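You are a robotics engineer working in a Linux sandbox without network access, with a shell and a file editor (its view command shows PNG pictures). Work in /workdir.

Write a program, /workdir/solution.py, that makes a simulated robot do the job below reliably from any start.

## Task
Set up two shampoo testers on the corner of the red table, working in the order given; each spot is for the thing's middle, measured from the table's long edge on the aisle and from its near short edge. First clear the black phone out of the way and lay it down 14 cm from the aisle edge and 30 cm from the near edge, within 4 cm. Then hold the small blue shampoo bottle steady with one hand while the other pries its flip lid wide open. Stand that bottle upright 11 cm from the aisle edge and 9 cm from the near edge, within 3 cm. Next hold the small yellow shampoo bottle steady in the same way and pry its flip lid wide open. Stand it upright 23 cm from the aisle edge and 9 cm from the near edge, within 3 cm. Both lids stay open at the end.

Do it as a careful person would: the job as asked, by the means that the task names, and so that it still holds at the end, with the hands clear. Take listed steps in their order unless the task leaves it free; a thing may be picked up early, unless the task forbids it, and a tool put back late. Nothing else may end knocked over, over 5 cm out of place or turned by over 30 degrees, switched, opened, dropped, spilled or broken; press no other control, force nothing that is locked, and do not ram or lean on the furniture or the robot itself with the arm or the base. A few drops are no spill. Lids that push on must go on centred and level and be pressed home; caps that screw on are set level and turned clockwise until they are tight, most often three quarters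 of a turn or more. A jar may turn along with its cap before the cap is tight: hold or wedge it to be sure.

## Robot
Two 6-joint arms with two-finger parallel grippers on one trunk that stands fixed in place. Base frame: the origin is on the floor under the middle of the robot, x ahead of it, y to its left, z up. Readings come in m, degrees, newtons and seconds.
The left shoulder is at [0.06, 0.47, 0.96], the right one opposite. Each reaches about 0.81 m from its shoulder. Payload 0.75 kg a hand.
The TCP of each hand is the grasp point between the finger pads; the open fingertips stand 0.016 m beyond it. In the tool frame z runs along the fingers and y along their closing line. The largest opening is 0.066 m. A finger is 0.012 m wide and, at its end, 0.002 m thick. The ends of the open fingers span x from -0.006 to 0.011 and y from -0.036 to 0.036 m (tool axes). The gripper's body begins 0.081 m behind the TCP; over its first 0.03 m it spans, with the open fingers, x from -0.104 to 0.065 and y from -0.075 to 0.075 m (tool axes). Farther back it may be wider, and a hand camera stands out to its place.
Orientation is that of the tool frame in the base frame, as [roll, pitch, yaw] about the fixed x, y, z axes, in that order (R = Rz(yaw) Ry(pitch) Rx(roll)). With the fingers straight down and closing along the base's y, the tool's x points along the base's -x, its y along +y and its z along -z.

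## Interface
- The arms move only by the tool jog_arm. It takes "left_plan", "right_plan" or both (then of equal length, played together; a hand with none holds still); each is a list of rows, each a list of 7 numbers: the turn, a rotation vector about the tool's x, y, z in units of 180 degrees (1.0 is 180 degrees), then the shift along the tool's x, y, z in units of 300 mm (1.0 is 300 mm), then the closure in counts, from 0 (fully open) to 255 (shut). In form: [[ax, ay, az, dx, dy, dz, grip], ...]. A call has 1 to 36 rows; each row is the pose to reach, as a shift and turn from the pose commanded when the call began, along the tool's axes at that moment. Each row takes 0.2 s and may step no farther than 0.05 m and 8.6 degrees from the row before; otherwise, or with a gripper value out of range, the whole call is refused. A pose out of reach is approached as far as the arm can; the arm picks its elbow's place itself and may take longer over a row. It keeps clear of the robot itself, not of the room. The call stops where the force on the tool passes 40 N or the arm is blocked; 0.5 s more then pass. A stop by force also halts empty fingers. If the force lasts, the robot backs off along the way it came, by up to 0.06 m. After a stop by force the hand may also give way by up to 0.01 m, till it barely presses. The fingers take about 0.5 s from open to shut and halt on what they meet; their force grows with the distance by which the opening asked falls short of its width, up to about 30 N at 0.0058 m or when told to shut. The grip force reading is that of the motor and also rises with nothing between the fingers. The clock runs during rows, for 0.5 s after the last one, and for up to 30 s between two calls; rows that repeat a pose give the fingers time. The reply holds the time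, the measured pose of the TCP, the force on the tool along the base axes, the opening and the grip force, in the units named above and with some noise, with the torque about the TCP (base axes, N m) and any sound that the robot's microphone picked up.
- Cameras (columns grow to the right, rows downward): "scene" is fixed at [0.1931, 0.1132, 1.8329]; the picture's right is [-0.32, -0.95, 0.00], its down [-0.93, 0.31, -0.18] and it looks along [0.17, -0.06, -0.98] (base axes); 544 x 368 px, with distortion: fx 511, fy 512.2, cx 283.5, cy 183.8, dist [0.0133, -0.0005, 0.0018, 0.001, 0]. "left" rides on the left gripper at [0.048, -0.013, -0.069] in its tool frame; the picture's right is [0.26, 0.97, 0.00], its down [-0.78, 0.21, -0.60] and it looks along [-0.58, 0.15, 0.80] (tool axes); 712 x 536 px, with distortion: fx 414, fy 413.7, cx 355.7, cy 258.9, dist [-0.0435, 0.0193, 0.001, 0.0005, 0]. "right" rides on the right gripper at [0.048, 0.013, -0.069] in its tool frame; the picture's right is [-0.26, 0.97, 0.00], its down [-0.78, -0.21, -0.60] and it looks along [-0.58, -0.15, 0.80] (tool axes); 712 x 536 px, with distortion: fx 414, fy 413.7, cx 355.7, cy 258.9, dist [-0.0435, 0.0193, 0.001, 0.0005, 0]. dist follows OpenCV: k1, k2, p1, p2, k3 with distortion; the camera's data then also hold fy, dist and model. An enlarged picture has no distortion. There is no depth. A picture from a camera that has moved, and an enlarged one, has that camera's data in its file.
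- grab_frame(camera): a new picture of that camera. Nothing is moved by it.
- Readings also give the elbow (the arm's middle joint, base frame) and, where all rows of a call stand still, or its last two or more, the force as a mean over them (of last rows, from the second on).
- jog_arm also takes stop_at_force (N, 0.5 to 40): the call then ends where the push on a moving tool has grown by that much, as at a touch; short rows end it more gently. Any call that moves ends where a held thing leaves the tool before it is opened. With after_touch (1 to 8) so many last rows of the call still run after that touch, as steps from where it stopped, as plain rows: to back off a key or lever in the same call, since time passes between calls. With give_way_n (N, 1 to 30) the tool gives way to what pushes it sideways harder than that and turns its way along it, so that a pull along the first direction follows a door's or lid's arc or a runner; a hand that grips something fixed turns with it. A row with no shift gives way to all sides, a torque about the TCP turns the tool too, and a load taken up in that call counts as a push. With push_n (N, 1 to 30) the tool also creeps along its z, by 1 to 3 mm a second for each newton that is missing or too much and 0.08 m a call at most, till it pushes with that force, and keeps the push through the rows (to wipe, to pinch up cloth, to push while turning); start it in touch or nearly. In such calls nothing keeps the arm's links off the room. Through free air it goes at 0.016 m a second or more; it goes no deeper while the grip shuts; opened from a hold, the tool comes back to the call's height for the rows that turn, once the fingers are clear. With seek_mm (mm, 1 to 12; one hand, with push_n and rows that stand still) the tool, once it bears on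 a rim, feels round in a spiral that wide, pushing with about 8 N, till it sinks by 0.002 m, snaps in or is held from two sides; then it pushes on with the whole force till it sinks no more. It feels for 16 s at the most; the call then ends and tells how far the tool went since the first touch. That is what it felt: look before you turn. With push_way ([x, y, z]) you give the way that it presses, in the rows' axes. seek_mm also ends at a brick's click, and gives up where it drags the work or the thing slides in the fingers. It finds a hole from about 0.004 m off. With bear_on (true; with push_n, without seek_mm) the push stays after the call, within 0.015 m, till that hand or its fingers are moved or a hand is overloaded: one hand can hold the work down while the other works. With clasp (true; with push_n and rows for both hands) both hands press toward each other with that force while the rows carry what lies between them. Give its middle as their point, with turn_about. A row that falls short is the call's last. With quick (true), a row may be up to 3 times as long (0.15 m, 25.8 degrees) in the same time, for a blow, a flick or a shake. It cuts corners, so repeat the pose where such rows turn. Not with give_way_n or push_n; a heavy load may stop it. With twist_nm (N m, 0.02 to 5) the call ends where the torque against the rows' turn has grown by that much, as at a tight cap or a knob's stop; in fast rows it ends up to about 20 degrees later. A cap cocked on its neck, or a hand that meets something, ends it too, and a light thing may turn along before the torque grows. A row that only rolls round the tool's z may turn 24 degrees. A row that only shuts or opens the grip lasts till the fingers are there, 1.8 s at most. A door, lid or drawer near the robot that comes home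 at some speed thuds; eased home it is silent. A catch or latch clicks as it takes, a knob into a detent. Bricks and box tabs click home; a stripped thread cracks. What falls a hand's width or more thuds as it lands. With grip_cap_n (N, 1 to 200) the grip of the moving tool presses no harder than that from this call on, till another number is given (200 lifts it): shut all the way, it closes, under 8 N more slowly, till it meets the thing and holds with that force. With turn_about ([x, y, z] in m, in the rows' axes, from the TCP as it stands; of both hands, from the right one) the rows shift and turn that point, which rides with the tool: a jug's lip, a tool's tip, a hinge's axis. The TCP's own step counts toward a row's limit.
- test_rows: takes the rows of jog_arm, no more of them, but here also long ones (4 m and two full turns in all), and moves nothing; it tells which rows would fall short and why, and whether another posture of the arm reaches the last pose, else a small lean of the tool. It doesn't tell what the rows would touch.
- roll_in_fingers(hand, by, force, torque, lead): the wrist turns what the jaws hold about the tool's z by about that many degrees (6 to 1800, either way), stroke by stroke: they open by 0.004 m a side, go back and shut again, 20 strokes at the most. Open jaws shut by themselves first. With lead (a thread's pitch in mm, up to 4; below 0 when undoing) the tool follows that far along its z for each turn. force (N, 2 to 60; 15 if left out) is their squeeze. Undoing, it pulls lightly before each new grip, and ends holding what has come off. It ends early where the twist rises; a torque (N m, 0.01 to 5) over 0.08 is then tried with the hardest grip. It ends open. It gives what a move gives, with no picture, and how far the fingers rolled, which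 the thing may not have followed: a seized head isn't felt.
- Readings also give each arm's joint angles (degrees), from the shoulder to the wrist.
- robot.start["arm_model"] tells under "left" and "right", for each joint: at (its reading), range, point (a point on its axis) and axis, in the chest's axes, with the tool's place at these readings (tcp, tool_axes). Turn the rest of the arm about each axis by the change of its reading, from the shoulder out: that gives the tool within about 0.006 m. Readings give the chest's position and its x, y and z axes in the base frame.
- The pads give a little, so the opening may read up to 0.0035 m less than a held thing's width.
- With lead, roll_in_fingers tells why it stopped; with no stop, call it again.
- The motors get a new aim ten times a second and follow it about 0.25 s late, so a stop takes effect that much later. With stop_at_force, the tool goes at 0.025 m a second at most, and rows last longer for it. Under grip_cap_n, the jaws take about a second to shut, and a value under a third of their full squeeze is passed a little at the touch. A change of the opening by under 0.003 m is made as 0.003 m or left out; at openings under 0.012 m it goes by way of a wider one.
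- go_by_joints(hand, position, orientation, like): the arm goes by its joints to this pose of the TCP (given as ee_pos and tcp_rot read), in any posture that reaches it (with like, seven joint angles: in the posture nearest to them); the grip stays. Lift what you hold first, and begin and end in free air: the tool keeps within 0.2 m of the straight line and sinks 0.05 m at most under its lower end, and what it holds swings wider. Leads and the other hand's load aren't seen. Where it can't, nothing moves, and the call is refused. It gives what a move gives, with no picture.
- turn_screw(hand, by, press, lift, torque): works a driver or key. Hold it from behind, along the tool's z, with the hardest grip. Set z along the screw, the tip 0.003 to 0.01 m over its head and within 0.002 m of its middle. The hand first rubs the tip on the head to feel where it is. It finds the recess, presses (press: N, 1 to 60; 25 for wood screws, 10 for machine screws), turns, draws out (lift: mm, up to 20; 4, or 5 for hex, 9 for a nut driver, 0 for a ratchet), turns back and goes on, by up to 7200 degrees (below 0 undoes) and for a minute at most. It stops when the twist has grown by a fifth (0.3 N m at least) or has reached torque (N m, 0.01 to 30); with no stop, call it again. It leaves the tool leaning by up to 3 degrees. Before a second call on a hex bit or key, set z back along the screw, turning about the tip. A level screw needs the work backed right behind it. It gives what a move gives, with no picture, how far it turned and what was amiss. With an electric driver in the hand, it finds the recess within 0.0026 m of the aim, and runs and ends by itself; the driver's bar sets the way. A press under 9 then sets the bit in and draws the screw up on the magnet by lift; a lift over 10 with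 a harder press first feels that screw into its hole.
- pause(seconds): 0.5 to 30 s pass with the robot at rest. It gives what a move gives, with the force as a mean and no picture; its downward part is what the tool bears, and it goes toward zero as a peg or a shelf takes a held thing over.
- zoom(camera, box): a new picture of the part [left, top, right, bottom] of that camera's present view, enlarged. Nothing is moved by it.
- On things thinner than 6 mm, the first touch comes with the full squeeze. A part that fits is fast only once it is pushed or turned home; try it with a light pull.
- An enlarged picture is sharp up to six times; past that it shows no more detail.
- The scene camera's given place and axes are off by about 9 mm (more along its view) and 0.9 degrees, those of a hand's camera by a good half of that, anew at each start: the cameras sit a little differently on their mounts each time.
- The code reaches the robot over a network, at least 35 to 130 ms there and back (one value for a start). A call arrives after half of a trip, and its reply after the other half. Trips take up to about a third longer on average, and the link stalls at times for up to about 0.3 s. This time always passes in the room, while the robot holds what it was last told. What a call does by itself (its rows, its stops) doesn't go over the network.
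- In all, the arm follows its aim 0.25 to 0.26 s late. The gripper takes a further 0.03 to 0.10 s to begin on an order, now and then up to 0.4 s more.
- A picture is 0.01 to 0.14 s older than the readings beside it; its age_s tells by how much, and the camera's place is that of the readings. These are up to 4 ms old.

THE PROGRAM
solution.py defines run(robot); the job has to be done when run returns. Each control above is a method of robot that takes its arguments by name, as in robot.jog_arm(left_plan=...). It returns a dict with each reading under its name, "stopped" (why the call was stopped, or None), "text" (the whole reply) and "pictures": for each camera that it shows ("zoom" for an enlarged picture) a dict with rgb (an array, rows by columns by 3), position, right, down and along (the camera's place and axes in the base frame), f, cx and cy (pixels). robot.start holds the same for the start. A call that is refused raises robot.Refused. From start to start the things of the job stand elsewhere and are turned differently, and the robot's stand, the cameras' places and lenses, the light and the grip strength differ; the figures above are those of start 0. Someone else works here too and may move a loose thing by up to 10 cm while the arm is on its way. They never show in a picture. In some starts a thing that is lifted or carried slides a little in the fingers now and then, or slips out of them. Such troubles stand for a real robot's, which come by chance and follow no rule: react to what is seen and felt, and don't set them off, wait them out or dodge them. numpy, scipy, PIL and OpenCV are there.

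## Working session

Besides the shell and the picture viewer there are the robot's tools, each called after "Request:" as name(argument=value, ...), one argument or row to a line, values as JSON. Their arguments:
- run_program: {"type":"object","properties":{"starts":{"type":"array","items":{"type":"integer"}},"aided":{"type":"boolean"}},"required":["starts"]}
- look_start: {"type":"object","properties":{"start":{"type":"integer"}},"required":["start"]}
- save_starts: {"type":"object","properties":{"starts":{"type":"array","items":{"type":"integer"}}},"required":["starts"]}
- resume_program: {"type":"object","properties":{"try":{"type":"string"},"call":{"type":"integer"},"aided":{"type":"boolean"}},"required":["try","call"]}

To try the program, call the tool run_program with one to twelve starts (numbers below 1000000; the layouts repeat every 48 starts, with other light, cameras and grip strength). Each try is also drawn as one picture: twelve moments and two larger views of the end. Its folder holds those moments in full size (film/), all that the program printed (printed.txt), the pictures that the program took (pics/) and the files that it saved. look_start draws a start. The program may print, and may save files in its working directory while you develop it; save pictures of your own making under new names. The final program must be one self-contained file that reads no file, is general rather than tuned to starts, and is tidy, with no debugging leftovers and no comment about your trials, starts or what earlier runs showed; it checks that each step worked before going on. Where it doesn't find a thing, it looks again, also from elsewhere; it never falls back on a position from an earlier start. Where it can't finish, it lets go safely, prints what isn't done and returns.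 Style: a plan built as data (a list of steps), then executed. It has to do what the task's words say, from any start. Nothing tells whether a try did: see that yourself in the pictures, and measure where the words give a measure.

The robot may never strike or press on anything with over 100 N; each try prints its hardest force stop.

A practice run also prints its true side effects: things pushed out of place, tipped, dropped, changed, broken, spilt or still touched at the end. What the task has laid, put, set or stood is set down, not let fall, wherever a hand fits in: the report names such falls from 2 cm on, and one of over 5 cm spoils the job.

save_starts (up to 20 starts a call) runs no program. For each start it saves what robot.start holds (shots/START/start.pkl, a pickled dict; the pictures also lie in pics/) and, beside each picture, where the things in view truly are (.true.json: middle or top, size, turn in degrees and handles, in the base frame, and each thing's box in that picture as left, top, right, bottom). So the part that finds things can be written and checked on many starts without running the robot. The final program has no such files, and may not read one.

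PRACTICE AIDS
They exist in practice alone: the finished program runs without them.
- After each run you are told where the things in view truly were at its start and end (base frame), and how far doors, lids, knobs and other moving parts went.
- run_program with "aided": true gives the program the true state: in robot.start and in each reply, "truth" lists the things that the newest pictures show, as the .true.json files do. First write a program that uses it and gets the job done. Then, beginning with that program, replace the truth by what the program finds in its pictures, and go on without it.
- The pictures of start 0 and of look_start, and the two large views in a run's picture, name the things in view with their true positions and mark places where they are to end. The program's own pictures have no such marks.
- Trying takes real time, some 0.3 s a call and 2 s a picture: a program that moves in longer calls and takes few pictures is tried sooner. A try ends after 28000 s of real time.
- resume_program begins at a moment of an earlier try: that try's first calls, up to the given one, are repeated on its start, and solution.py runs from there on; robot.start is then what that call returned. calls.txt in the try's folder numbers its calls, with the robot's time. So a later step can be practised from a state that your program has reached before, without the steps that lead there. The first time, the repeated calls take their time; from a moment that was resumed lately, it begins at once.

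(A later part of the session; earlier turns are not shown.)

View /workdir/dev/v.png

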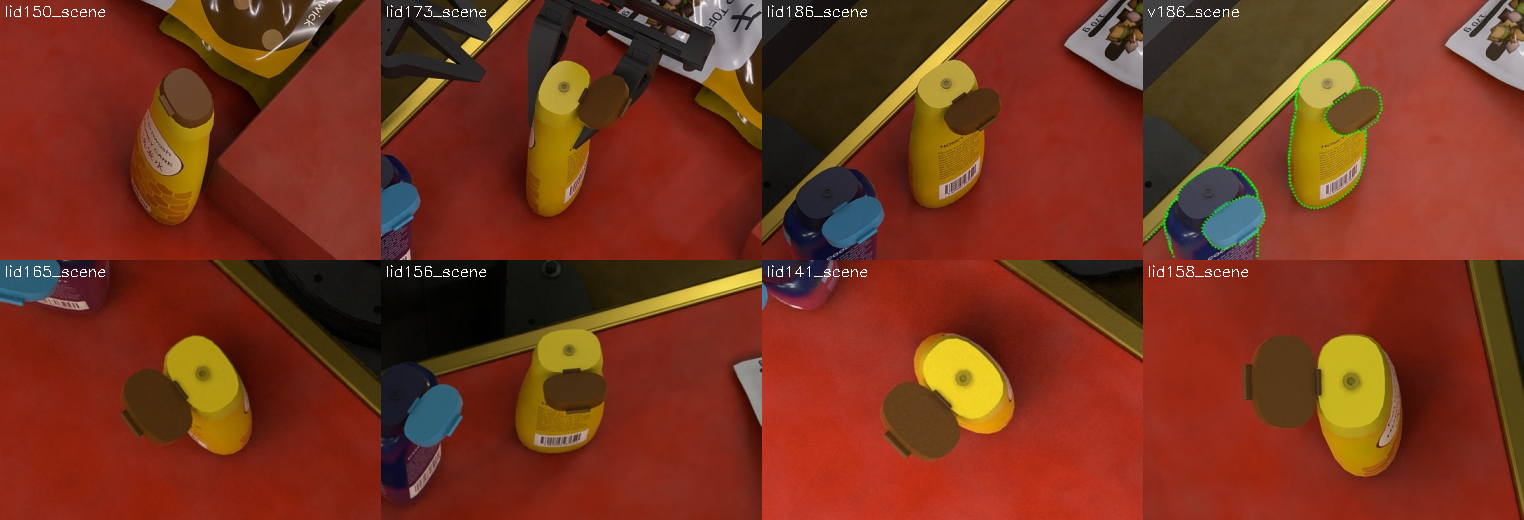

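```bash
cd /workdir && wc -l src/*.py && cat src/a_head.py src/b_arm.py
```

```text
  199 src/a_head.py
  169 src/b_arm.py
  150 src/c_view.py
  281 src/d_world.py
  264 src/e_plan.py
  353 src/f_job.py
 1416 total
"""Sets up two shampoo testers on the corner of the red table.

The program fits outline models of the table, the phone, the bottles and its own fingers to the
pictures. One estimate holds the places of the things together with the errors of the cameras and
of the joints, so every look also calibrates the robot. Moves are chosen by a search over grips
and routes that checks reach and clearance.

Lengths are in metres and angles in degrees. A pose is a 4 x 4 matrix in the base frame. A place
is (x, y, yaw) on the table top. A spot is (from the near edge, from the aisle edge).
"""
import copy
import itertools
from collections import Counter, namedtuple

import cv2
import numpy as np
from scipy.ndimage import maximum_filter
from scipy.spatial.transform import Rotation

Step = namedtuple("Step", "action thing spot tolerance words")

PLAN = [
    Step("slide", "phone", (0.30, 0.14), 0.04, "lay the phone at its spot"),
    Step("open", "blue", (0.09, 0.11), None, "hold the blue bottle and pry its lid open"),
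    Step("stand", "blue", (0.09, 0.11), 0.03, "stand the blue bottle at its spot"),
    Step("open", "yellow", (0.09, 0.23), None, "hold the yellow bottle and pry its lid open"),
    Step("stand", "yellow", (0.09, 0.23), 0.03, "stand the yellow bottle at its spot"),
]
MOST_TRIES = 10     # for each step


class Trouble(Exception):
    """Something did not go as expected; the step may be tried again."""


# ---------------------------------------------------------------- geometry

UP = np.array([0.0, 0.0, 1.0])


def wrap(angle):
    return (np.asarray(angle) + 180) % 360 - 180


def heading(angle):
    return np.array([np.cos(np.radians(angle)), np.sin(np.radians(angle)), 0.0])


def shift(x=0.0, y=0.0, z=0.0):
    pose = np.eye(4)
    pose[:3, 3] = x, y, z
    return pose


def turn(x=0.0, y=0.0, z=0.0):
    """The pose of a rotation vector."""
    pose = np.eye(4)
    pose[:3, :3] = cv2.Rodrigues(np.radians([x, y, z]))[0]
    return pose


def turn_of(pose):
    return Rotation.from_matrix(pose[:3, :3]).as_rotvec(degrees=True)


def place_of(pose):
    return pose[0, 3], pose[1, 3], np.degrees(np.arctan2(pose[1, 0], pose[0, 0]))


def inverse(pose):
    return np.linalg.inv(pose)


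def apply(pose, points):
    return np.asarray(points) @ pose[:3, :3].T + pose[:3, 3]


def pointing(azimuth, pitch, roll=0):
    """The tool pointing along an azimuth, pitched down; at roll 0 its camera is underneath."""
    return turn(z=azimuth) @ turn(y=90 + pitch) @ turn(z=roll)


def line(poses, stride, swivel=7):
    """Straight ways through the poses in small steps, without the first pose."""
    path = []
    for a, b in zip(poses, poses[1:]):
        way, spin = b[:3, 3] - a[:3, 3], turn_of(inverse(a) @ b)
        count = int(max(1, np.ceil(np.linalg.norm(way) / stride), np.ceil(np.linalg.norm(spin) / swivel)))
        path += [shift(*way * t) @ a @ turn(*spin * t) for t in np.arange(1, count + 1) / count]
    return path


def grid(*axes):
    return np.stack(np.meshgrid(*axes, indexing="ij"), -1).reshape(-1, len(axes)).astype(float)


def oval(half_x, half_y, z, power, count=24):
    angles = np.arange(count) * 2 * np.pi / count
    unit = np.c_[np.cos(angles), np.sin(angles)]
    return np.c_[np.sign(unit) * abs(unit) ** (2 / power) * [half_x, half_y], np.full(count, z)]


# ---------------------------------------------------------------- shapes

COLOURS = {
    "red": (160, 40, 30), "black": (28, 28, 28), "navy": (22, 22, 55), "cyan": (75, 155, 195),
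    "yellow": (170, 130, 15), "brown": (110, 70, 35), "grey": (35, 35, 35), "white": (190, 185, 180),
}
KINDS = list(COLOURS)

# A bottle's x is its wide axis; the lid's tab and the label face -y and the hinge lies at +y.
# In millimetres: the heights of the label and of the collar, which is narrow enough to be
# gripped across the wide axis, and the sections as (height, half width, half thickness).
Bottle = namedtuple("Bottle", "body lid label label_heights collar power sections lid_top")
BOTTLES = {
    "blue": Bottle("navy", "cyan", "cyan", (135, 145), 175, 3.05,
                   [(0, 26, 14), (40, 29.1, 19), (110, 33.8, 19.6), (148, 34.7, 19.5), (159, 32, 18.3),
                    (162, 24.4, 16.6), (180, 22.2, 15.3)], (20.5, 13.8)),
    "yellow": Bottle("yellow", "brown", "white", (104, 117), 146, 2.25,
                     [(0, 29, 18.8), (25, 32.8, 20.2), (65, 32.7, 20.1), (110, 28.3, 19.7), (140, 24.2, 17.3),
                      (152, 24.6, 18), (170, 20.7, 15)], (19, 13.3)),
}
LID_THICKNESS = 0.010
LID_POWER = 2.6
HINGE = 0.015
TAB = ((-0.008, 0.008), (-0.018, -0.014), (0.006, 0.008))
PHONE = np.array([0.074, 0.154, 0.009])
PHONE_CORNER = 0.012
TRIM = 0.021
THINGS = ("phone", *BOTTLES)
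CALLED = {"table": "table's corner", "phone": "phone", "blue": "blue bottle", "yellow": "yellow bottle"}

FULL_OPENING = 0.066
FINGERTIP = np.array([0.004, 0.0, 0.0156])
# Sections of a finger: (z, x from, x to, inner face, outer face), the faces counted from the pad.
FINGER = ((0.0156, -0.0011, 0.0088, -0.0005, 0.0012), (-0.055, -0.026, 0.023, 0.0062, 0.0318))
# The rail, the bracket opposite the camera, the camera and the wrist, in the tool's axes.
HAND_BOXES = (
    ((-0.033, 0.033), (-0.075, 0.075), (-0.111, -0.081)),
    ((-0.110, -0.030), (-0.024, 0.024), (-0.150, -0.097)),
    ((0.030, 0.066), (-0.028, 0.028), (-0.095, -0.066)),
    ((-0.036, 0.036), (-0.034, 0.034), (-0.225, -0.111)),
)
FOREARM_RADIUS = 0.035

# From the table's corner: the free part of the top, and the goods, the step and the controller.
FREE_TOP = ((0.0, 0.46), (0.0, 0.40))
FURNISHING = (
    ((0.075, 0.17), (0.38, 1.2), (-0.1, 0.05)),
    ((0.17, 0.29), (0.38, 1.2), (-0.1, 0.08)),
    ((0.29, 1.0), (0.32, 1.2), (-0.1, 0.075)),
    ((0.46, 0.60), (0.04, 0.22), (-0.1, 0.07)),
)
ROBOT_BOARD = ((-0.3, 0.18), (-0.7, 0.7), (0.0, 0.83))


def neck_height(name):
    return BOTTLES[name].sections[-1][0] / 1000


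def lid_pose(name, angle):
    """The frame of the lid's underside in the bottle's frame."""
    return shift(0, HINGE, neck_height(name)) @ turn(x=-angle) @ shift(y=-HINGE)


def convex_parts(name):
    """A thing as (colour, corner points) in its own frame; a bottle's last two are lid and tab."""
    if name == "phone":
        arc = np.array([heading(a)[:2] for a in np.linspace(0, 90, 5)])
        quarter = PHONE[:2] / 2 + PHONE_CORNER * (arc - 1)
        rim = np.concatenate([quarter * signs for signs in grid((1, -1), (1, -1))])
        return [("black", np.concatenate([np.insert(rim, 2, z, 1) for z in (0.001, PHONE[2] - 0.001)]))]
    bottle = BOTTLES[name]
    sections = np.array(bottle.sections) / 1000
    rings = [oval(a, b, z, bottle.power) for z, a, b in sections[:-1]]
    rings.append(oval(*sections[-1, 1:], sections[-1, 0], LID_POWER))
    lid = np.r_[rings[-1] * [1, 1, 0], oval(*np.array(bottle.lid_top) / 1000, LID_THICKNESS, LID_POWER)]
    return [(bottle.body, np.r_[a, b]) for a, b in zip(rings, rings[1:])] + [(bottle.lid, lid), (bottle.lid, grid(*TAB))]


def label_points(name):
    """Points where the label is on a bottle's front, and the same points on its back."""
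    bottle = BOTTLES[name]
    heights, *halves = np.array(bottle.sections).T
    rings = np.concatenate([oval(*(np.interp(z, heights, half) for half in halves), z, bottle.power, 48)
                            for z in bottle.label_heights]) / 1000
    return rings[abs(rings[:, 0]) < 0.02]


PARTS = {name: convex_parts(name) for name in THINGS}
TABLE_EDGES = [("red", np.array(ends)) for a, b in itertools.pairwise(np.linspace(TRIM, 0.45, 7))
               for ends in ([(b, TRIM, 0), (a, TRIM, 0)], [(TRIM, a, 0), (TRIM, b, 0)])]


def finger_corners(opening):
    return [np.concatenate([grid((x0, x1), (side * (opening / 2 + inner), side * (opening / 2 + outer)), (z,))
                            for z, x0, x1, inner, outer in FINGER]) for side in (1, -1)]


# ---------------------------------------------------------------- arms

class Link:
    """The robot's controls, with the newest readings."""

    def __init__(self, robot):
        self.robot = robot
        self.readings = dict(robot.start)

    def call(self, control, **arguments):
        try:
            reply = getattr(self.robot, control)(**arguments)
        except self.robot.Refused as refusal:
            raise Trouble(f"{control} was refused: {refusal}") from None
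        self.readings.update(reply)
        return reply


class Arm:
    """One arm: its kinematics, and moves in true poses that allow for its soft, sticky joints.

    The joint angles are those of the six turning joints, in the sense of a right arm.
    """

    def __init__(self, link, side):
        self.link, self.side = link, side
        model, chest = link.readings["arm_model"][side], link.readings["chest position"]
        points = np.array(model["point"]) + chest
        sense = round(model["axis"][0][2])
        self.senses = np.array([sense, 1, 1, sense, 1, sense])
        self.shoulder = points[1]
        upper_arm = points[3] - points[1]
        self.upper_length = np.linalg.norm(upper_arm)
        self.fore_length = np.linalg.norm(points[5] - points[3])
        self.hand_length = np.linalg.norm(np.array(model["tcp"]) + chest - points[5])
        lean = np.degrees(np.arctan2(upper_arm @ heading(sense * model["at"][0]), upper_arm[2]))
        self.crook = lean - model["at"][1]
        self.limits = np.delete(np.array(model["range"]), 2, 0)
        self.mount = inverse(self.read_pose()) @ camera_pose(link.readings["pictures"][side])
        self.error = np.zeros(9)            # offsets of the joints, then of the shoulder
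        self.trim = np.zeros((2, 6))        # learnt lag of each joint, going down and going up
        self.aim = self.read_pose()
        self.closure = 0

    def read(self, key):
        return self.link.readings[f"{self.side}_{key}"]

    def read_pose(self):
        pose = shift(*self.read("ee_pos"))
        pose[:3, :3] = Rotation.from_euler("xyz", self.read("tcp_rot"), degrees=True).as_matrix()
        return pose

    def flipped(self):
        return self.read("joint angles")[5] < 0

    def elbow_and_wrist(self, joints):
        out = heading(joints[0])
        upper, fore = np.radians([joints[1] + self.crook, joints[1] + joints[2]])
        elbow = self.shoulder + self.upper_length * (np.sin(upper) * out + np.cos(upper) * UP)
        return elbow, elbow + self.fore_length * (np.sin(fore) * out + np.cos(fore) * UP)

    def forward(self, joints):
        forearm = turn(z=joints[0]) @ turn(y=joints[1] + joints[2])
        hand = turn(z=joints[3]) @ turn(y=joints[4]) @ turn(z=joints[5]) @ shift(z=self.hand_length)
        return shift(*self.elbow_and_wrist(joints)[1]) @ forearm @ hand

    def solve(self, pose, flipped):
        """The joint angles for a pose; out of reach, those of the stretched arm."""
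        x, y, z = pose[:3, 3] - self.hand_length * pose[:3, 2] - self.shoulder
        upper, fore = self.upper_length, self.fore_length
        bend = np.arccos(np.clip((x * x + y * y + z * z - upper ** 2 - fore ** 2) / (2 * upper * fore), -1, 1))
        lean = np.arctan2(np.hypot(x, y), z) - np.arctan2(fore * np.sin(bend), upper + fore * np.cos(bend))
        base, lean, bend = np.degrees([np.arctan2(y, x), lean, bend])
        hand = (turn(z=base) @ turn(y=lean + bend)).T @ pose
        a, b, c = np.degrees([np.arctan2(hand[1, 2], hand[0, 2]), np.arccos(np.clip(hand[2, 2], -1, 1)),
                              np.arctan2(hand[2, 1], -hand[2, 0])])
        wrist = wrap([a + 180, -b, c + 180]) if flipped else [a, b, c]
        return np.array([base, lean - self.crook, bend + self.crook, *wrist])

    def joints(self):
        return self.solve(self.read_pose(), self.flipped())

    def true_pose(self, joints, error=None):
        error = self.error if error is None else error
        return shift(*error[6:9]) @ self.forward(joints + error[:6])

    def pose(self):
        return self.true_pose(self.joints())

    def joints_for(self, pose, flipped):
        """What the joints must read for the tool to be truly at the pose."""
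        return self.solve(shift(*-self.error[6:]) @ pose, flipped) - self.error[:6]

    def joint_path(self, path, flipped):
        """The joints along the path; None unless they stay well inside their limits, the wrist bent."""
        joints = np.array([self.joints_for(pose, flipped) for pose in path])
        inside = (joints > self.limits[:, 0] + 4).all() and (joints < self.limits[:, 1] - 4).all()
        smooth = (abs(np.diff(joints, axis=0)) < 60).all()
        bent = joints[:, 2].min() > self.crook + 13 and abs(joints[:, 4]).min() > 15
        return joints if inside and smooth and bent else None

    def manages(self, path, flipped):
        return self.joint_path(path, flipped) is not None

    def command(self, joints, way):
        """The pose to command so that joints that come along `way` (-1, 0 or 1 each) stop there."""
        elbow, wrist = self.elbow_and_wrist(joints)
        centre = 0.25 * elbow + 0.35 * wrist + 0.4 * self.forward(joints)[:3, 3]
        lever = (centre - self.shoulder) @ heading(joints[0])
        falling = np.array([0.15, 6.4 * lever, 0.9, 0, 0, 0]) + self.trim[0]
        rising = np.array([-0.15, 0.05, -0.1, 0, 0, 0]) + self.trim[1]
        return self.forward(joints - (falling * (1 - way) + rising * (1 + way)) / 2)

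    def send(self, aims):
        aims = line([self.aim, *aims], 0.048, 8.3)
        for first in range(0, len(aims), 36):
            batch = aims[first:first + 36]
            steps = [inverse(self.aim) @ aim for aim in batch]
            rows = [[*(turn_of(step) / 180).tolist(), *(step[:3, 3] / 0.3).tolist(), self.closure] for step in steps]
            reply = self.link.call("jog_arm", **{f"{self.side}_plan": rows})
            self.aim = batch[-1]
            if reply["stopped"] or "out of reach" in reply["text"]:
                self.aim = self.command(self.joints(), np.zeros(6))
                raise Trouble(f"the {self.side} arm stopped: {reply['stopped'] or 'out of reach'}")

    def follow(self, path, free=False):
        """Moves along the poses, one a row. In free air, what it misses the end by is learnt."""
        last, way, aims = self.joints(), np.zeros(6), []
        for pose in path:
            joints = self.joints_for(pose, self.flipped())
            moved = abs(joints - last) > 0.07
            way, last = np.where(moved, np.sign(joints - last), way), np.where(moved, joints, last)
            aims.append(self.command(joints, way))
        self.send(aims + [aims[-1], aims[-1], self.command(joints, np.zeros(6))])
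        if free:
            self.trim += 0.5 * np.clip(self.joints() - joints, -0.4, 0.4) * [way < 0, way > 0]

    def move(self, *poses, stride=0.025, free=False):
        self.follow(line([self.pose(), *poses], stride), free)

    def settle(self, pose, stride=0.025):
        """Moves through free air to a pose, and corrects until the tool is there."""
        for tolerance in (0.0015, 0.0025, 0.0025):
            self.move(pose, stride=stride, free=True)
            if np.linalg.norm(self.pose()[:3, 3] - pose[:3, 3]) < tolerance:
                break

    def swing(self, joints):
        aim = self.command(joints, np.zeros(6))
        angles = Rotation.from_matrix(aim[:3, :3]).as_euler("xyz", degrees=True)
        reply = self.link.call("go_by_joints", hand=self.side, position=aim[:3, 3].tolist(),
                               orientation=angles.tolist(), like=np.insert(joints * self.senses, 2, 0).tolist())
        self.aim = aim
        if reply["stopped"]:
            self.aim = self.command(self.joints(), np.zeros(6))
            raise Trouble(f"the {self.side} arm stopped: {reply['stopped']}")

    def fingers(self, opening):
        closure = int(round(255 * (1 - opening / FULL_OPENING)))
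        if closure != self.closure:
            self.closure = closure
            self.send([self.aim] * 4)

    def links(self, joints):
        """The upper arm and the forearm as (from, to, half thickness)."""
        elbow, wrist = self.elbow_and_wrist(joints)
        return (self.shoulder, elbow, 0.045), (elbow, wrist, FOREARM_RADIUS)
```

```bash
cd /workdir && cat src/c_view.py
```

```text
# ---------------------------------------------------------------- pictures

def camera_pose(picture):
    pose = shift(*picture["position"])
    pose[:3, :3] = np.array([picture["right"], picture["down"], picture["along"]]).T
    return pose


def tint(rgb):
    """Colour as two hue axes and a weak brightness axis, so that shade matters little."""
    red, green, blue = np.moveaxis(np.log(np.asarray(rgb, np.float32) + 8), -1, 0)
    return np.stack([red - green, blue - green, 0.35 * (red + green + blue) / 3], -1)


SHAPE_ERROR = 0.0005
TINTS = tint(list(COLOURS.values()))
Part = namedtuple("Part", "owner kind points")      # an owner of None only hides what is behind it
Outline = namedtuple("Outline", "owners kinds ends share pixels normals scales")


class View:
    """A picture of one camera. Points are given in the camera's own axes."""

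    def __init__(self, camera, picture):
        self.camera = camera
        self.stated_pose = camera_pose(picture)
        self.rgb = cv2.GaussianBlur(picture["rgb"].astype(np.float32), (0, 0), 0.8)
        self.size = np.array(self.rgb.shape[1::-1])
        self.focus = np.array([picture["f"], picture.get("fy", picture["f"])])
        self.centre = np.array([picture["cx"], picture["cy"]])
        self.distortion = picture.get("dist", np.zeros(5))

    def project(self, points):
        k1, k2, p1, p2, _ = self.distortion
        flat = points[..., :2] / np.maximum(points[..., 2:], 1e-3)
        square = np.minimum((flat * flat).sum(-1, keepdims=True), 1.6)
        swell = 1 + k1 * square + k2 * square ** 2 + 2 * (flat @ [p2, p1])[..., None]
        return (flat * swell + square * [p2, p1]) * self.focus + self.centre

    def pick(self, image, pixels):
        index = np.clip(np.round(pixels), 0, self.size - 1).astype(int)
        return image[index[..., 1], index[..., 0]]

    def colour_shares(self):
        """For each named colour, a picture of how likely each pixel is to have it."""
        weights = np.exp(-((tint(self.rgb)[..., None, :] - TINTS) ** 2).sum(-1) / 0.18)
        return dict(zip(KINDS, np.moveaxis(weights / (weights.sum(-1, keepdims=True) + 0.01), -1, 0)))

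    def paint(self, parts):
        """The parts from far to near with their hulls, and which of them each pixel shows."""
        order = sorted((n for n, part in enumerate(parts) if part.points[:, 2].min() > 0.005),
                       key=lambda n: -np.inf if len(parts[n].points) == 2 else -np.linalg.norm(parts[n].points.mean(0)))
        shown, hulls = np.full(self.size[::-1], -1, np.int16), []
        for layer, n in enumerate(order):
            pixels = np.clip(self.project(parts[n].points), -2e4, 2e4)
            if len(pixels) == 2:
                hulls.append(np.array([0, 1]))
                continue
            hull = cv2.convexHull(pixels.astype(np.float32), returnPoints=False)[:, 0]
            cv2.fillConvexPoly(shown, np.round(pixels[hull] * 8).astype(np.int32), layer, shift=3)
            hulls.append(np.r_[hull, hull[0]])
        return order, hulls, shown

    def outline(self, parts, spacing=5):
        """Points along the visible borders of the parts, each between two of their corners."""
        order, hulls, shown = self.paint(parts)
        firsts = np.cumsum([0] + [len(part.points) for part in parts])
        corners = np.concatenate([part.points for part in parts])
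        rows = [np.zeros((0, 4))]
        for layer, (n, hull) in enumerate(zip(order, hulls)):
            if parts[n].owner:
                hull = hull + firsts[n]
                run = np.r_[0, np.cumsum(np.linalg.norm(np.diff(self.project(corners[hull]), axis=0), axis=1))]
                marks = np.arange(spacing / 2, min(run[-1], 6000), spacing)
                side = np.searchsorted(run, marks) - 1
                share = (marks - run[side]) / (run[side + 1] - run[side])
                rows.append(np.c_[hull[side], hull[side + 1], np.full(len(side), layer), share])
        rows = np.concatenate(rows)
        ends, layers, share = rows[:, :2].astype(int), rows[:, 2].astype(int), rows[:, 3:]
        start, end = corners[ends[:, 0]], corners[ends[:, 1]]
        share = share * start[:, 2:] / (share * start[:, 2:] + (1 - share) * end[:, 2:])
        points = start + share * (end - start)
        pixels, scales = self.project(points), self.focus[0] / points[:, 2]
        along = self.project(start + (share + 0.01) * (end - start)) - pixels
        normals = along[:, ::-1] * [1, -1] / (np.linalg.norm(along, axis=1, keepdims=True) + 1e-9)

        kinds = np.array([KINDS.index(parts[n].kind) for n in order] + [-1])
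        owners = np.array([parts[n].owner or "" for n in order] + [""])
        inside, outside = (self.pick(shown, pixels + k * normals) for k in (-1.5, 2))
        border = (kinds[inside] == kinds[layers]) & (kinds[outside] != kinds[layers]) & (outside < layers)
        keep = np.where(owners[layers] == "table", (inside < 0) & (outside < 0), border)
        robot = cv2.dilate((kinds[shown] == KINDS.index("grey")).astype(np.uint8), np.ones((13, 13), np.uint8))
        keep &= (owners[layers] == "fingers") | (self.pick(robot, pixels) == 0)
        keep &= ((pixels > 4) & (pixels < self.size - 5)).all(1)
        return Outline(*(column[keep] for column in (owners[layers], kinds[layers], ends, share, pixels, normals, scales)))

    def edges(self, outline, span):
        """Across each outline point: where edges lie, and how well each suits the part's colour."""
        steps = np.arange(-span - 4, span + 5)
        across = outline.pixels[:, None] + steps[:, None] * outline.normals[:, None]
        along = (outline.normals[:, ::-1] * [1, -1])[:, None]
        rgb = np.mean([cv2.remap(self.rgb, (across + k * along).astype(np.float32), None, cv2.INTER_LINEAR,
                                 borderMode=cv2.BORDER_REPLICATE) for k in (-1.5, 0, 1.5)], 0)
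        slope = np.linalg.norm(rgb[:, 2:] - rgb[:, :-2], axis=2)
        before, here, after = slope[:, 2:-4], slope[:, 3:-3], slope[:, 4:-2]
        peak = (here >= before) & (here > after)
        offsets = steps[4:-4] + peak * 0.5 * (before - after) / np.minimum(before + after - 2 * here, -1e-6)
        unlike = np.linalg.norm(tint(rgb) - TINTS[outline.kinds][:, None], axis=2)
        inside, outside = unlike[:, 1:-7], unlike[:, 7:-1]
        contrast = np.clip(here / (0.12 * rgb[:, 4:-4].mean(2) + 3) - 0.25, 0, 1)
        return offsets, peak * contrast * np.clip(4 * (outside - inside) + 0.1, 0, 1) / (1 + (inside / 0.7) ** 4)


Fit = namedtuple("Fit", "values information outline found")


def fit_outlines(view, model, prior, information, start, spans):
    """Adjusts the values until the outlines of model(values) lie on edges of the picture.

    `prior` and `information` tell what is known beforehand; `spans` are the shrinking search widths.
    """
    values, nudges = np.array(start), np.diag(0.02 / np.sqrt(np.diag(information)))
    for span in spans:
        outline = view.outline(model(values))
        if len(outline.pixels) < 10:
            return Fit(prior, information, outline, np.zeros(len(outline.pixels)))
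        offsets, strength = view.edges(outline, span)
        corners = np.array([np.concatenate([part.points for part in model(values + nudge)]) for nudge in nudges])
        points = corners[:, outline.ends[:, 0]] * (1 - outline.share) + corners[:, outline.ends[:, 1]] * outline.share
        slopes = ((view.project(points) - outline.pixels) * outline.normals).sum(2).T / np.diag(nudges)
        change = np.zeros(len(values))
        for width in np.geomspace(span / 2, max(span / 6, 1), 8):
            blur = np.hypot(width, SHAPE_ERROR * outline.scales)
            pull = strength * np.exp(-0.5 * ((offsets - (slopes @ change)[:, None]) / blur[:, None]) ** 2)
            total = pull.sum(1)
            found = total / (total + 0.15)
            weighted = slopes.T * found / (3 * blur) ** 2
            gained = weighted @ slopes
            targets = (pull * offsets).sum(1) / (total + 1e-9)
            change = np.linalg.solve(information + gained, weighted @ targets - information @ (values - prior))
        values += change
    return Fit(values, information + gained, outline, found)


def support(fit, *owners):
    """The share of the owners' outline that lies on edges; None if too little of it is in view."""
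    own = np.isin(fit.outline.owners, owners)
    return fit.found[own].mean() if own.sum() >= 15 else None
```

```bash
cd /workdir && cat src/d_world.py
```

```text
# ---------------------------------------------------------------- what the robot knows

# How far each value may be off before it is seen. The table and the things have
# (x, y, yaw, height, lean about x, lean about y, lid angle); a zero is never estimated.
DOUBTS = {
    "table": (0.02, 0.02, 1.0, 0.004, 0, 0, 0),
    "scene camera": (0.006, 0.006, 0.010, 0.8, 0.8, 0.8),
    "left camera": (0.0045,) * 3 + (0.4,) * 3,
    "right camera": (0.0045,) * 3 + (0.4,) * 3,
    "left arm": (0.6, 0.6, 0.6, 2.0, 1.5, 2.0) + (0.003,) * 3,
    "right arm": (0.6, 0.6, 0.6, 2.0, 1.5, 2.0) + (0.003,) * 3,
    "shake": (0.0007,) * 3 + (0.12,) * 3,
    **{name: (0,) * 7 for name in THINGS},
}
RESTING = (0.002, 0.002, 2, 0, 0, 0, 0)
HANDLED = (0.008, 0.008, 8, 0, 0, 0, 0)
HELD = (0.003, 0.003, 3, 0.002, 1.5, 1.5, 0)
CARRIED = (0.005, 0.005, 5, 0.003, 4, 4, 0)
SIGHTED = {"table": DOUBTS["table"], **dict.fromkeys(THINGS, (0.02, 0.02, 20, 0, 0, 0, 0))}
TABLE_HEIGHT = 0.75
YAW, HEIGHT, LID = 2, 3, 6
LID_ANGLES = (0, 45, 70, 90, 105, 120, 135, 150)
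# Shares of a thing's outline that must lie on edges for it to count as seen, and as beyond doubt.
SEEN, SURE = 0.42, 0.62
SPANS = (36, 22, 13, 8, 5)
Sighting = namedtuple("Sighting", "score share place")


def shifted(place, former, symmetry=360):
    """Whether two places differ by more than the eye's error."""
    swivel = (place[YAW] - former[YAW] + symmetry / 2) % symmetry - symmetry / 2
    return np.linalg.norm(np.subtract(place[:2], former[:2])) > 0.01 or abs(swivel) > 12


def search_pattern(name, lid_angle):
    """Colours expected at points of a thing, as (weight, colour, points), and the yaws to try."""
    if name == "table":
        run = np.linspace(0.03, 0.33, 14)
        strips = [np.r_[grid(run, across, (0,)), grid(across, run, (0,))] for across in ((0.028, 0.036), (0.014, 0.004))]
        return [(1, "red", strips[0]), (-1, "red", strips[1])], np.arange(-6, 7, 2)
    if name == "phone":
        inner, outer = (oval(*PHONE[:2] / 2 + gap, PHONE[2], 6, 32) for gap in (-0.006, 0.007))
        return [(-1, "red", np.r_[inner, inner[::2] * [0.4, 0.4, 1]]), (1, "red", outer)], np.arange(0, 180, 10)
    bottle, lid = BOTTLES[name], lid_pose(name, lid_angle)
    face = LID_THICKNESS * (lid_angle < 90)
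    body = np.concatenate([oval(0.021, 0.011, z, 2, 6) for z in (0.03, 0.07, 0.11)])
    return [(1, bottle.lid, apply(lid, np.r_[oval(0.015, 0.009, face, 2, 10), [[0, 0, face]]])),
            (-1, bottle.lid, apply(lid, oval(0.028, 0.022, face, 2, 14))),
            (0.5, bottle.body, body), (-0.5, "red", body)], np.arange(0, 360 if lid_angle else 180, 30)


class World:
    """One joint estimate of the table, the things and the robot's own errors."""

    def __init__(self, link, arms):
        self.link, self.arms = link, arms
        ends = np.cumsum([len(doubt) for doubt in DOUBTS.values()])
        self.index = {name: np.arange(end - len(doubt), end) for (name, doubt), end in zip(DOUBTS.items(), ends)}
        self.values = np.zeros(ends[-1])
        self.covariance = np.diag(np.concatenate(list(DOUBTS.values())) ** 2)
        self.whole_scene = View("scene", link.readings["pictures"]["scene"])
        self.known = []
        self.front_votes = dict.fromkeys(BOTTLES, 0.0)
        self.random = np.random.default_rng(0)

    def __getitem__(self, name):
        return self.values[self.index[name]]

    def place(self, name):
        return self[name][:3]

    def frame(self, place):
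        """The pose of something that stands at a place."""
        return shift(place[0], place[1], TABLE_HEIGHT + self["table"][HEIGHT]) @ turn(z=place[2])

    def pose(self, name, values=None):
        values = self.values if values is None else values
        x, y, yaw, height, lean_x, lean_y, _ = values[self.index[name]]
        below = 0 if name == "table" else values[self.index["table"][HEIGHT]]
        return shift(x, y, TABLE_HEIGHT + below + height) @ turn(lean_x, lean_y) @ turn(z=yaw)

    def point(self, spot):
        return apply(self.pose("table"), [*spot, 0])[:2]

    def expect(self, name, doubt, place=None):
        """Forgets how sure a thing's pose was; with a place, takes it to stand there."""
        index = self.index[name]
        self.covariance[index] = self.covariance[:, index] = 0
        self.covariance[index, index] = np.square(doubt)
        if place is not None:
            self.values[index[:LID]] = *place, 0, 0, 0

    def assume(self, name, pose):
        """Takes a thing to be in this pose, which may be lifted or leaning."""
        x, y, yaw = place_of(pose)
        lean = turn_of(pose @ turn(z=-yaw))[:2]
        self.values[self.index[name][:LID]] = x, y, yaw, pose[2, 3] - self.pose("table")[2, 3], *lean

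    # -- pictures against the estimate

    def picture(self, camera):
        return View(camera, self.link.call("grab_frame", camera=camera)["pictures"][camera])

    def enlarged(self, points):
        """A new view of the scene camera that just takes in the points."""
        whole = self.whole_scene
        pixels = whole.project(apply(inverse(self.camera(whole, self.values)), points))
        half = np.clip((np.ptp(pixels, axis=0) / whole.size).max(), 1 / 6, 1) * whole.size / 2
        middle = np.clip((pixels.min(0) + pixels.max(0)) / 2, half, whole.size - half)
        box = np.round(np.r_[middle - half, middle + half]).astype(int).tolist()
        return View("scene", self.link.call("zoom", camera="scene", box=box)["pictures"]["zoom"])

    def overview(self):
        return self.enlarged(apply(self.pose("table"), np.r_[grid(*FREE_TOP, (0,)), grid((0.03, 0.38), (0.05, 0.36), (0.19,))]))

    def close_up(self, name):
        box = ((-0.06, 0.06), (-0.1, 0.1), (0,)) if name == "phone" else ((-0.045, 0.045), (-0.035, 0.05), (0, 0.2))
        return self.enlarged(apply(self.pose(name), grid(*box)))

    def camera(self, view, values):
        """Where the view's camera truly is."""
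        error = values[self.index[f"{view.camera} camera"]]
        pose = view.stated_pose
        if view.camera in self.arms:
            arm, shake = self.arms[view.camera], values[self.index["shake"]]
            joints = arm.solve(pose @ inverse(arm.mount), arm.flipped())
            tool = arm.true_pose(joints, values[self.index[f"{arm.side} arm"]])
            pose = tool @ shift(*shake[:3]) @ turn(*shake[3:]) @ arm.mount
        return pose @ shift(*error[:3]) @ turn(*error[3:])

    def robot_parts(self, view):
        """What of the robot may hide things from the view, in the base frame."""
        shapes = []
        for arm in self.arms.values():
            if arm.side != view.camera:
                hand = finger_corners(arm.read("grip_width")) + [grid(*box) for box in HAND_BOXES]
                shapes += [apply(arm.pose(), corners) for corners in hand]
                shapes += [(np.array([a, b])[:, None] + grid(*[(-half, half)] * 3)).reshape(-1, 3)
                           for a, b, half in arm.links(arm.joints())]
        return shapes

    def parts(self, view, values, names, robot):
        """The named things and the robot as they would appear in the view."""
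        to_camera = inverse(self.camera(view, values))
        parts = [Part(None, "grey", apply(to_camera, shape)) for shape in robot]
        for name in names:
            shapes = TABLE_EDGES if name == "table" else PARTS[name]
            poses = [to_camera @ self.pose(name, values)] * len(shapes)
            if name in BOTTLES:
                poses[-2:] = [poses[0] @ lid_pose(name, values[self.index[name][LID]])] * 2
            parts += [Part(name, kind, apply(pose, points)) for (kind, points), pose in zip(shapes, poses)]
        if view.camera in self.arms:
            arm, error = self.arms[view.camera], values[self.index[f"{view.camera} camera"]]
            to_lens = inverse(arm.mount @ shift(*error[:3]) @ turn(*error[3:]))
            parts += [Part("fingers" if arm.closure == 0 else None, "grey", apply(to_lens, corners))
                      for corners in finger_corners(arm.read("grip_width"))]
        return parts

    def fit(self, view, names, blocks, start=None, spans=SPANS):
        """Fits the values of the blocks to the view; returns their index and the fit."""
        free = np.concatenate([self.index[block] for block in blocks])
        free = free[np.diag(self.covariance)[free] > 0]
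        robot = self.robot_parts(view)

        def model(some):
            values = self.values.copy()
            values[free] = some
            return self.parts(view, values, names, robot)

        start = self.values if start is None else start
        information = np.linalg.inv(self.covariance[np.ix_(free, free)])
        return free, fit_outlines(view, model, self.values[free], information, start[free], spans)

    def learn(self, view, guesses=1):
        """Updates the estimate from a view. Returns how well each known thing's outline was found."""
        self.expect("shake", DOUBTS["shake"])
        self.values[self.index["shake"]] = 0
        robot = [f"{view.camera} camera"] + ([f"{view.camera} arm", "shake"] if view.camera in self.arms else [])
        fits = []
        for guess in range(guesses):
            start = self.random.multivariate_normal(self.values, self.covariance) if guess else None
            free, fit = self.fit(view, self.known, robot + self.known, start)
            fits.append(fit)
            if min(support(fit, name) or 1 for name in [*self.known, "fingers"]) > 0.55:
                break
        fit = max(fits, key=lambda fit: sum(support(fit, name) or 0 for name in [*self.known, "fingers"]))
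        found = {name: support(fit, name) for name in self.known}
        seen = [name for name in self.known if (found[name] or 0) >= SEEN]
        if not seen:
            return found
        if any(share is not None and share < SEEN for share in found.values()):
            start = self.values.copy()
            start[free] = fit.values
            seen += [name for name in self.known if found[name] is None]
            free, fit = self.fit(view, seen, robot + seen, start, SPANS[2:])
        gain = self.covariance[:, free] @ np.linalg.inv(self.covariance[np.ix_(free, free)])
        self.values += gain @ (fit.values - self.values[free])
        self.covariance += gain @ (np.linalg.inv(fit.information) - self.covariance[np.ix_(free, free)]) @ gain.T
        self.covariance = (self.covariance + self.covariance.T) / 2
        for arm in self.arms.values():
            arm.error = self[f"{arm.side} arm"]
        for name in BOTTLES:
            if (found.get(name) or 0) >= SEEN and self[name][LID] == 0:
                self.vote_on_front(view, name)
        return found

    def read_lid(self, view, name):
        """Takes for the lid the angle with which the bottle's outline explains most edges."""
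        index, scores = self.index[name][LID], []
        for self.values[index] in LID_ANGLES:
            _, fit = self.fit(view, self.known, [name], spans=SPANS[2:])
            scores.append((fit.found[fit.outline.owners == name] - SEEN).sum())
        self.values[index] = LID_ANGLES[np.argmax(scores)]

    def vote_on_front(self, view, name):
        """A shut bottle has the same outline turned half round; its label shows the side of the tab."""
        bottle, label = BOTTLES[name], label_points(name)
        to_camera = inverse(self.camera(view, self.values)) @ self.pose(name)
        points, sides = apply(to_camera, label), np.sign(label[:, 1])
        facing = -sides * (points @ to_camera[:3, 1]) / np.linalg.norm(points, axis=1)
        parts = self.parts(view, self.values, self.known, self.robot_parts(view))
        order, _, shown = view.paint(parts)
        pixels, shares = view.project(points), view.colour_shares()
        bare = np.isin(view.pick(shown, pixels), [layer for layer, n in enumerate(order) if parts[n].kind == bottle.body])
        visible = bare & (facing > 0.08) & ((pixels > 0) & (pixels < view.size)).all(1)
        likeness = view.pick(shares[bottle.label] - shares[bottle.body], pixels)
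        vote = self.front_votes[name] - 2 * np.mean(visible * facing * sides * likeness)
        self.front_votes[name] = min(abs(vote), 0.5)
        if vote < 0:
            self.values[self.index[name][YAW]] = wrap(self[name][YAW] + 180)

    def sighting(self, view, name):
        """The likeliest place in the view of the table's corner or of a thing, or None."""
        pattern, yaws = search_pattern(name, self[name][LID])
        if name == "table":
            xs, ys = np.arange(0.12, 0.5, 0.005), np.arange(-0.4, 0.15, 0.005)
        else:
            xs, ys = (corner + np.arange(*ends, 0.005) for corner, ends in zip(self["table"], FREE_TOP))
        shares, to_camera = view.colour_shares(), inverse(self.camera(view, self.values))
        origins = apply(to_camera, grid(xs, ys, (self.pose("table")[2, 3],)))[:, None]
        scores = np.array([sum(weight * view.pick(shares[kind], view.project(
            origins + points @ (to_camera @ turn(z=yaw))[:3, :3].T)).mean(1) for weight, kind, points in pattern)
            for yaw in yaws]).reshape(len(yaws), len(xs), len(ys))
        best = scores.max(0)
        peaks = sorted(zip(*np.nonzero((best == maximum_filter(best, 7)) & (best > 0.3))), key=lambda peak: -best[peak])

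        trial, sightings = copy.copy(self), []
        trial.values, trial.covariance = self.values.copy(), self.covariance.copy()
        for i, j in peaks[:4]:
            trial.expect(name, SIGHTED[name], (xs[i], ys[j], yaws[scores[:, i, j].argmax()]))
            _, fit = trial.fit(view, sorted({name, *self.known}), [name], spans=SPANS[2:])
            share = support(fit, name) or 0
            if share >= SEEN:
                sightings.append(Sighting(share + best[i, j], share, tuple(fit.values[:3])))
        return max(sightings, default=None)

    def adopt(self, name, sighting):
        x, y, yaw = sighting.place
        if name in BOTTLES and self[name][LID] == 0:
            self.front_votes[name] = min(self.front_votes[name], 0.02)
            yaw = wrap(yaw + 180 * (abs(wrap(yaw - self[name][YAW])) > 90))
        self.expect(name, SIGHTED[name], (x, y, yaw))

    def search(self, view, name):
        """Looks for the table's corner, or for a thing anywhere on the table. True if found."""
        sighting = self.sighting(view, name)
        self.known = [known for known in self.known if known != name]
        if sighting:
            self.known.append(name)
            self.adopt(name, sighting)
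        return bool(sighting)

    def has_moved(self, view, name, share):
        """Whether a thing with this share of its outline found is gone, or shows better elsewhere."""
        if share is None or share >= SURE:
            return False
        sighting = self.sighting(view, name)
        if sighting and sighting.share > share + 0.1 and shifted(sighting.place, self.place(name), 180):
            self.adopt(name, sighting)
            return True
        return share < SEEN / 2
```

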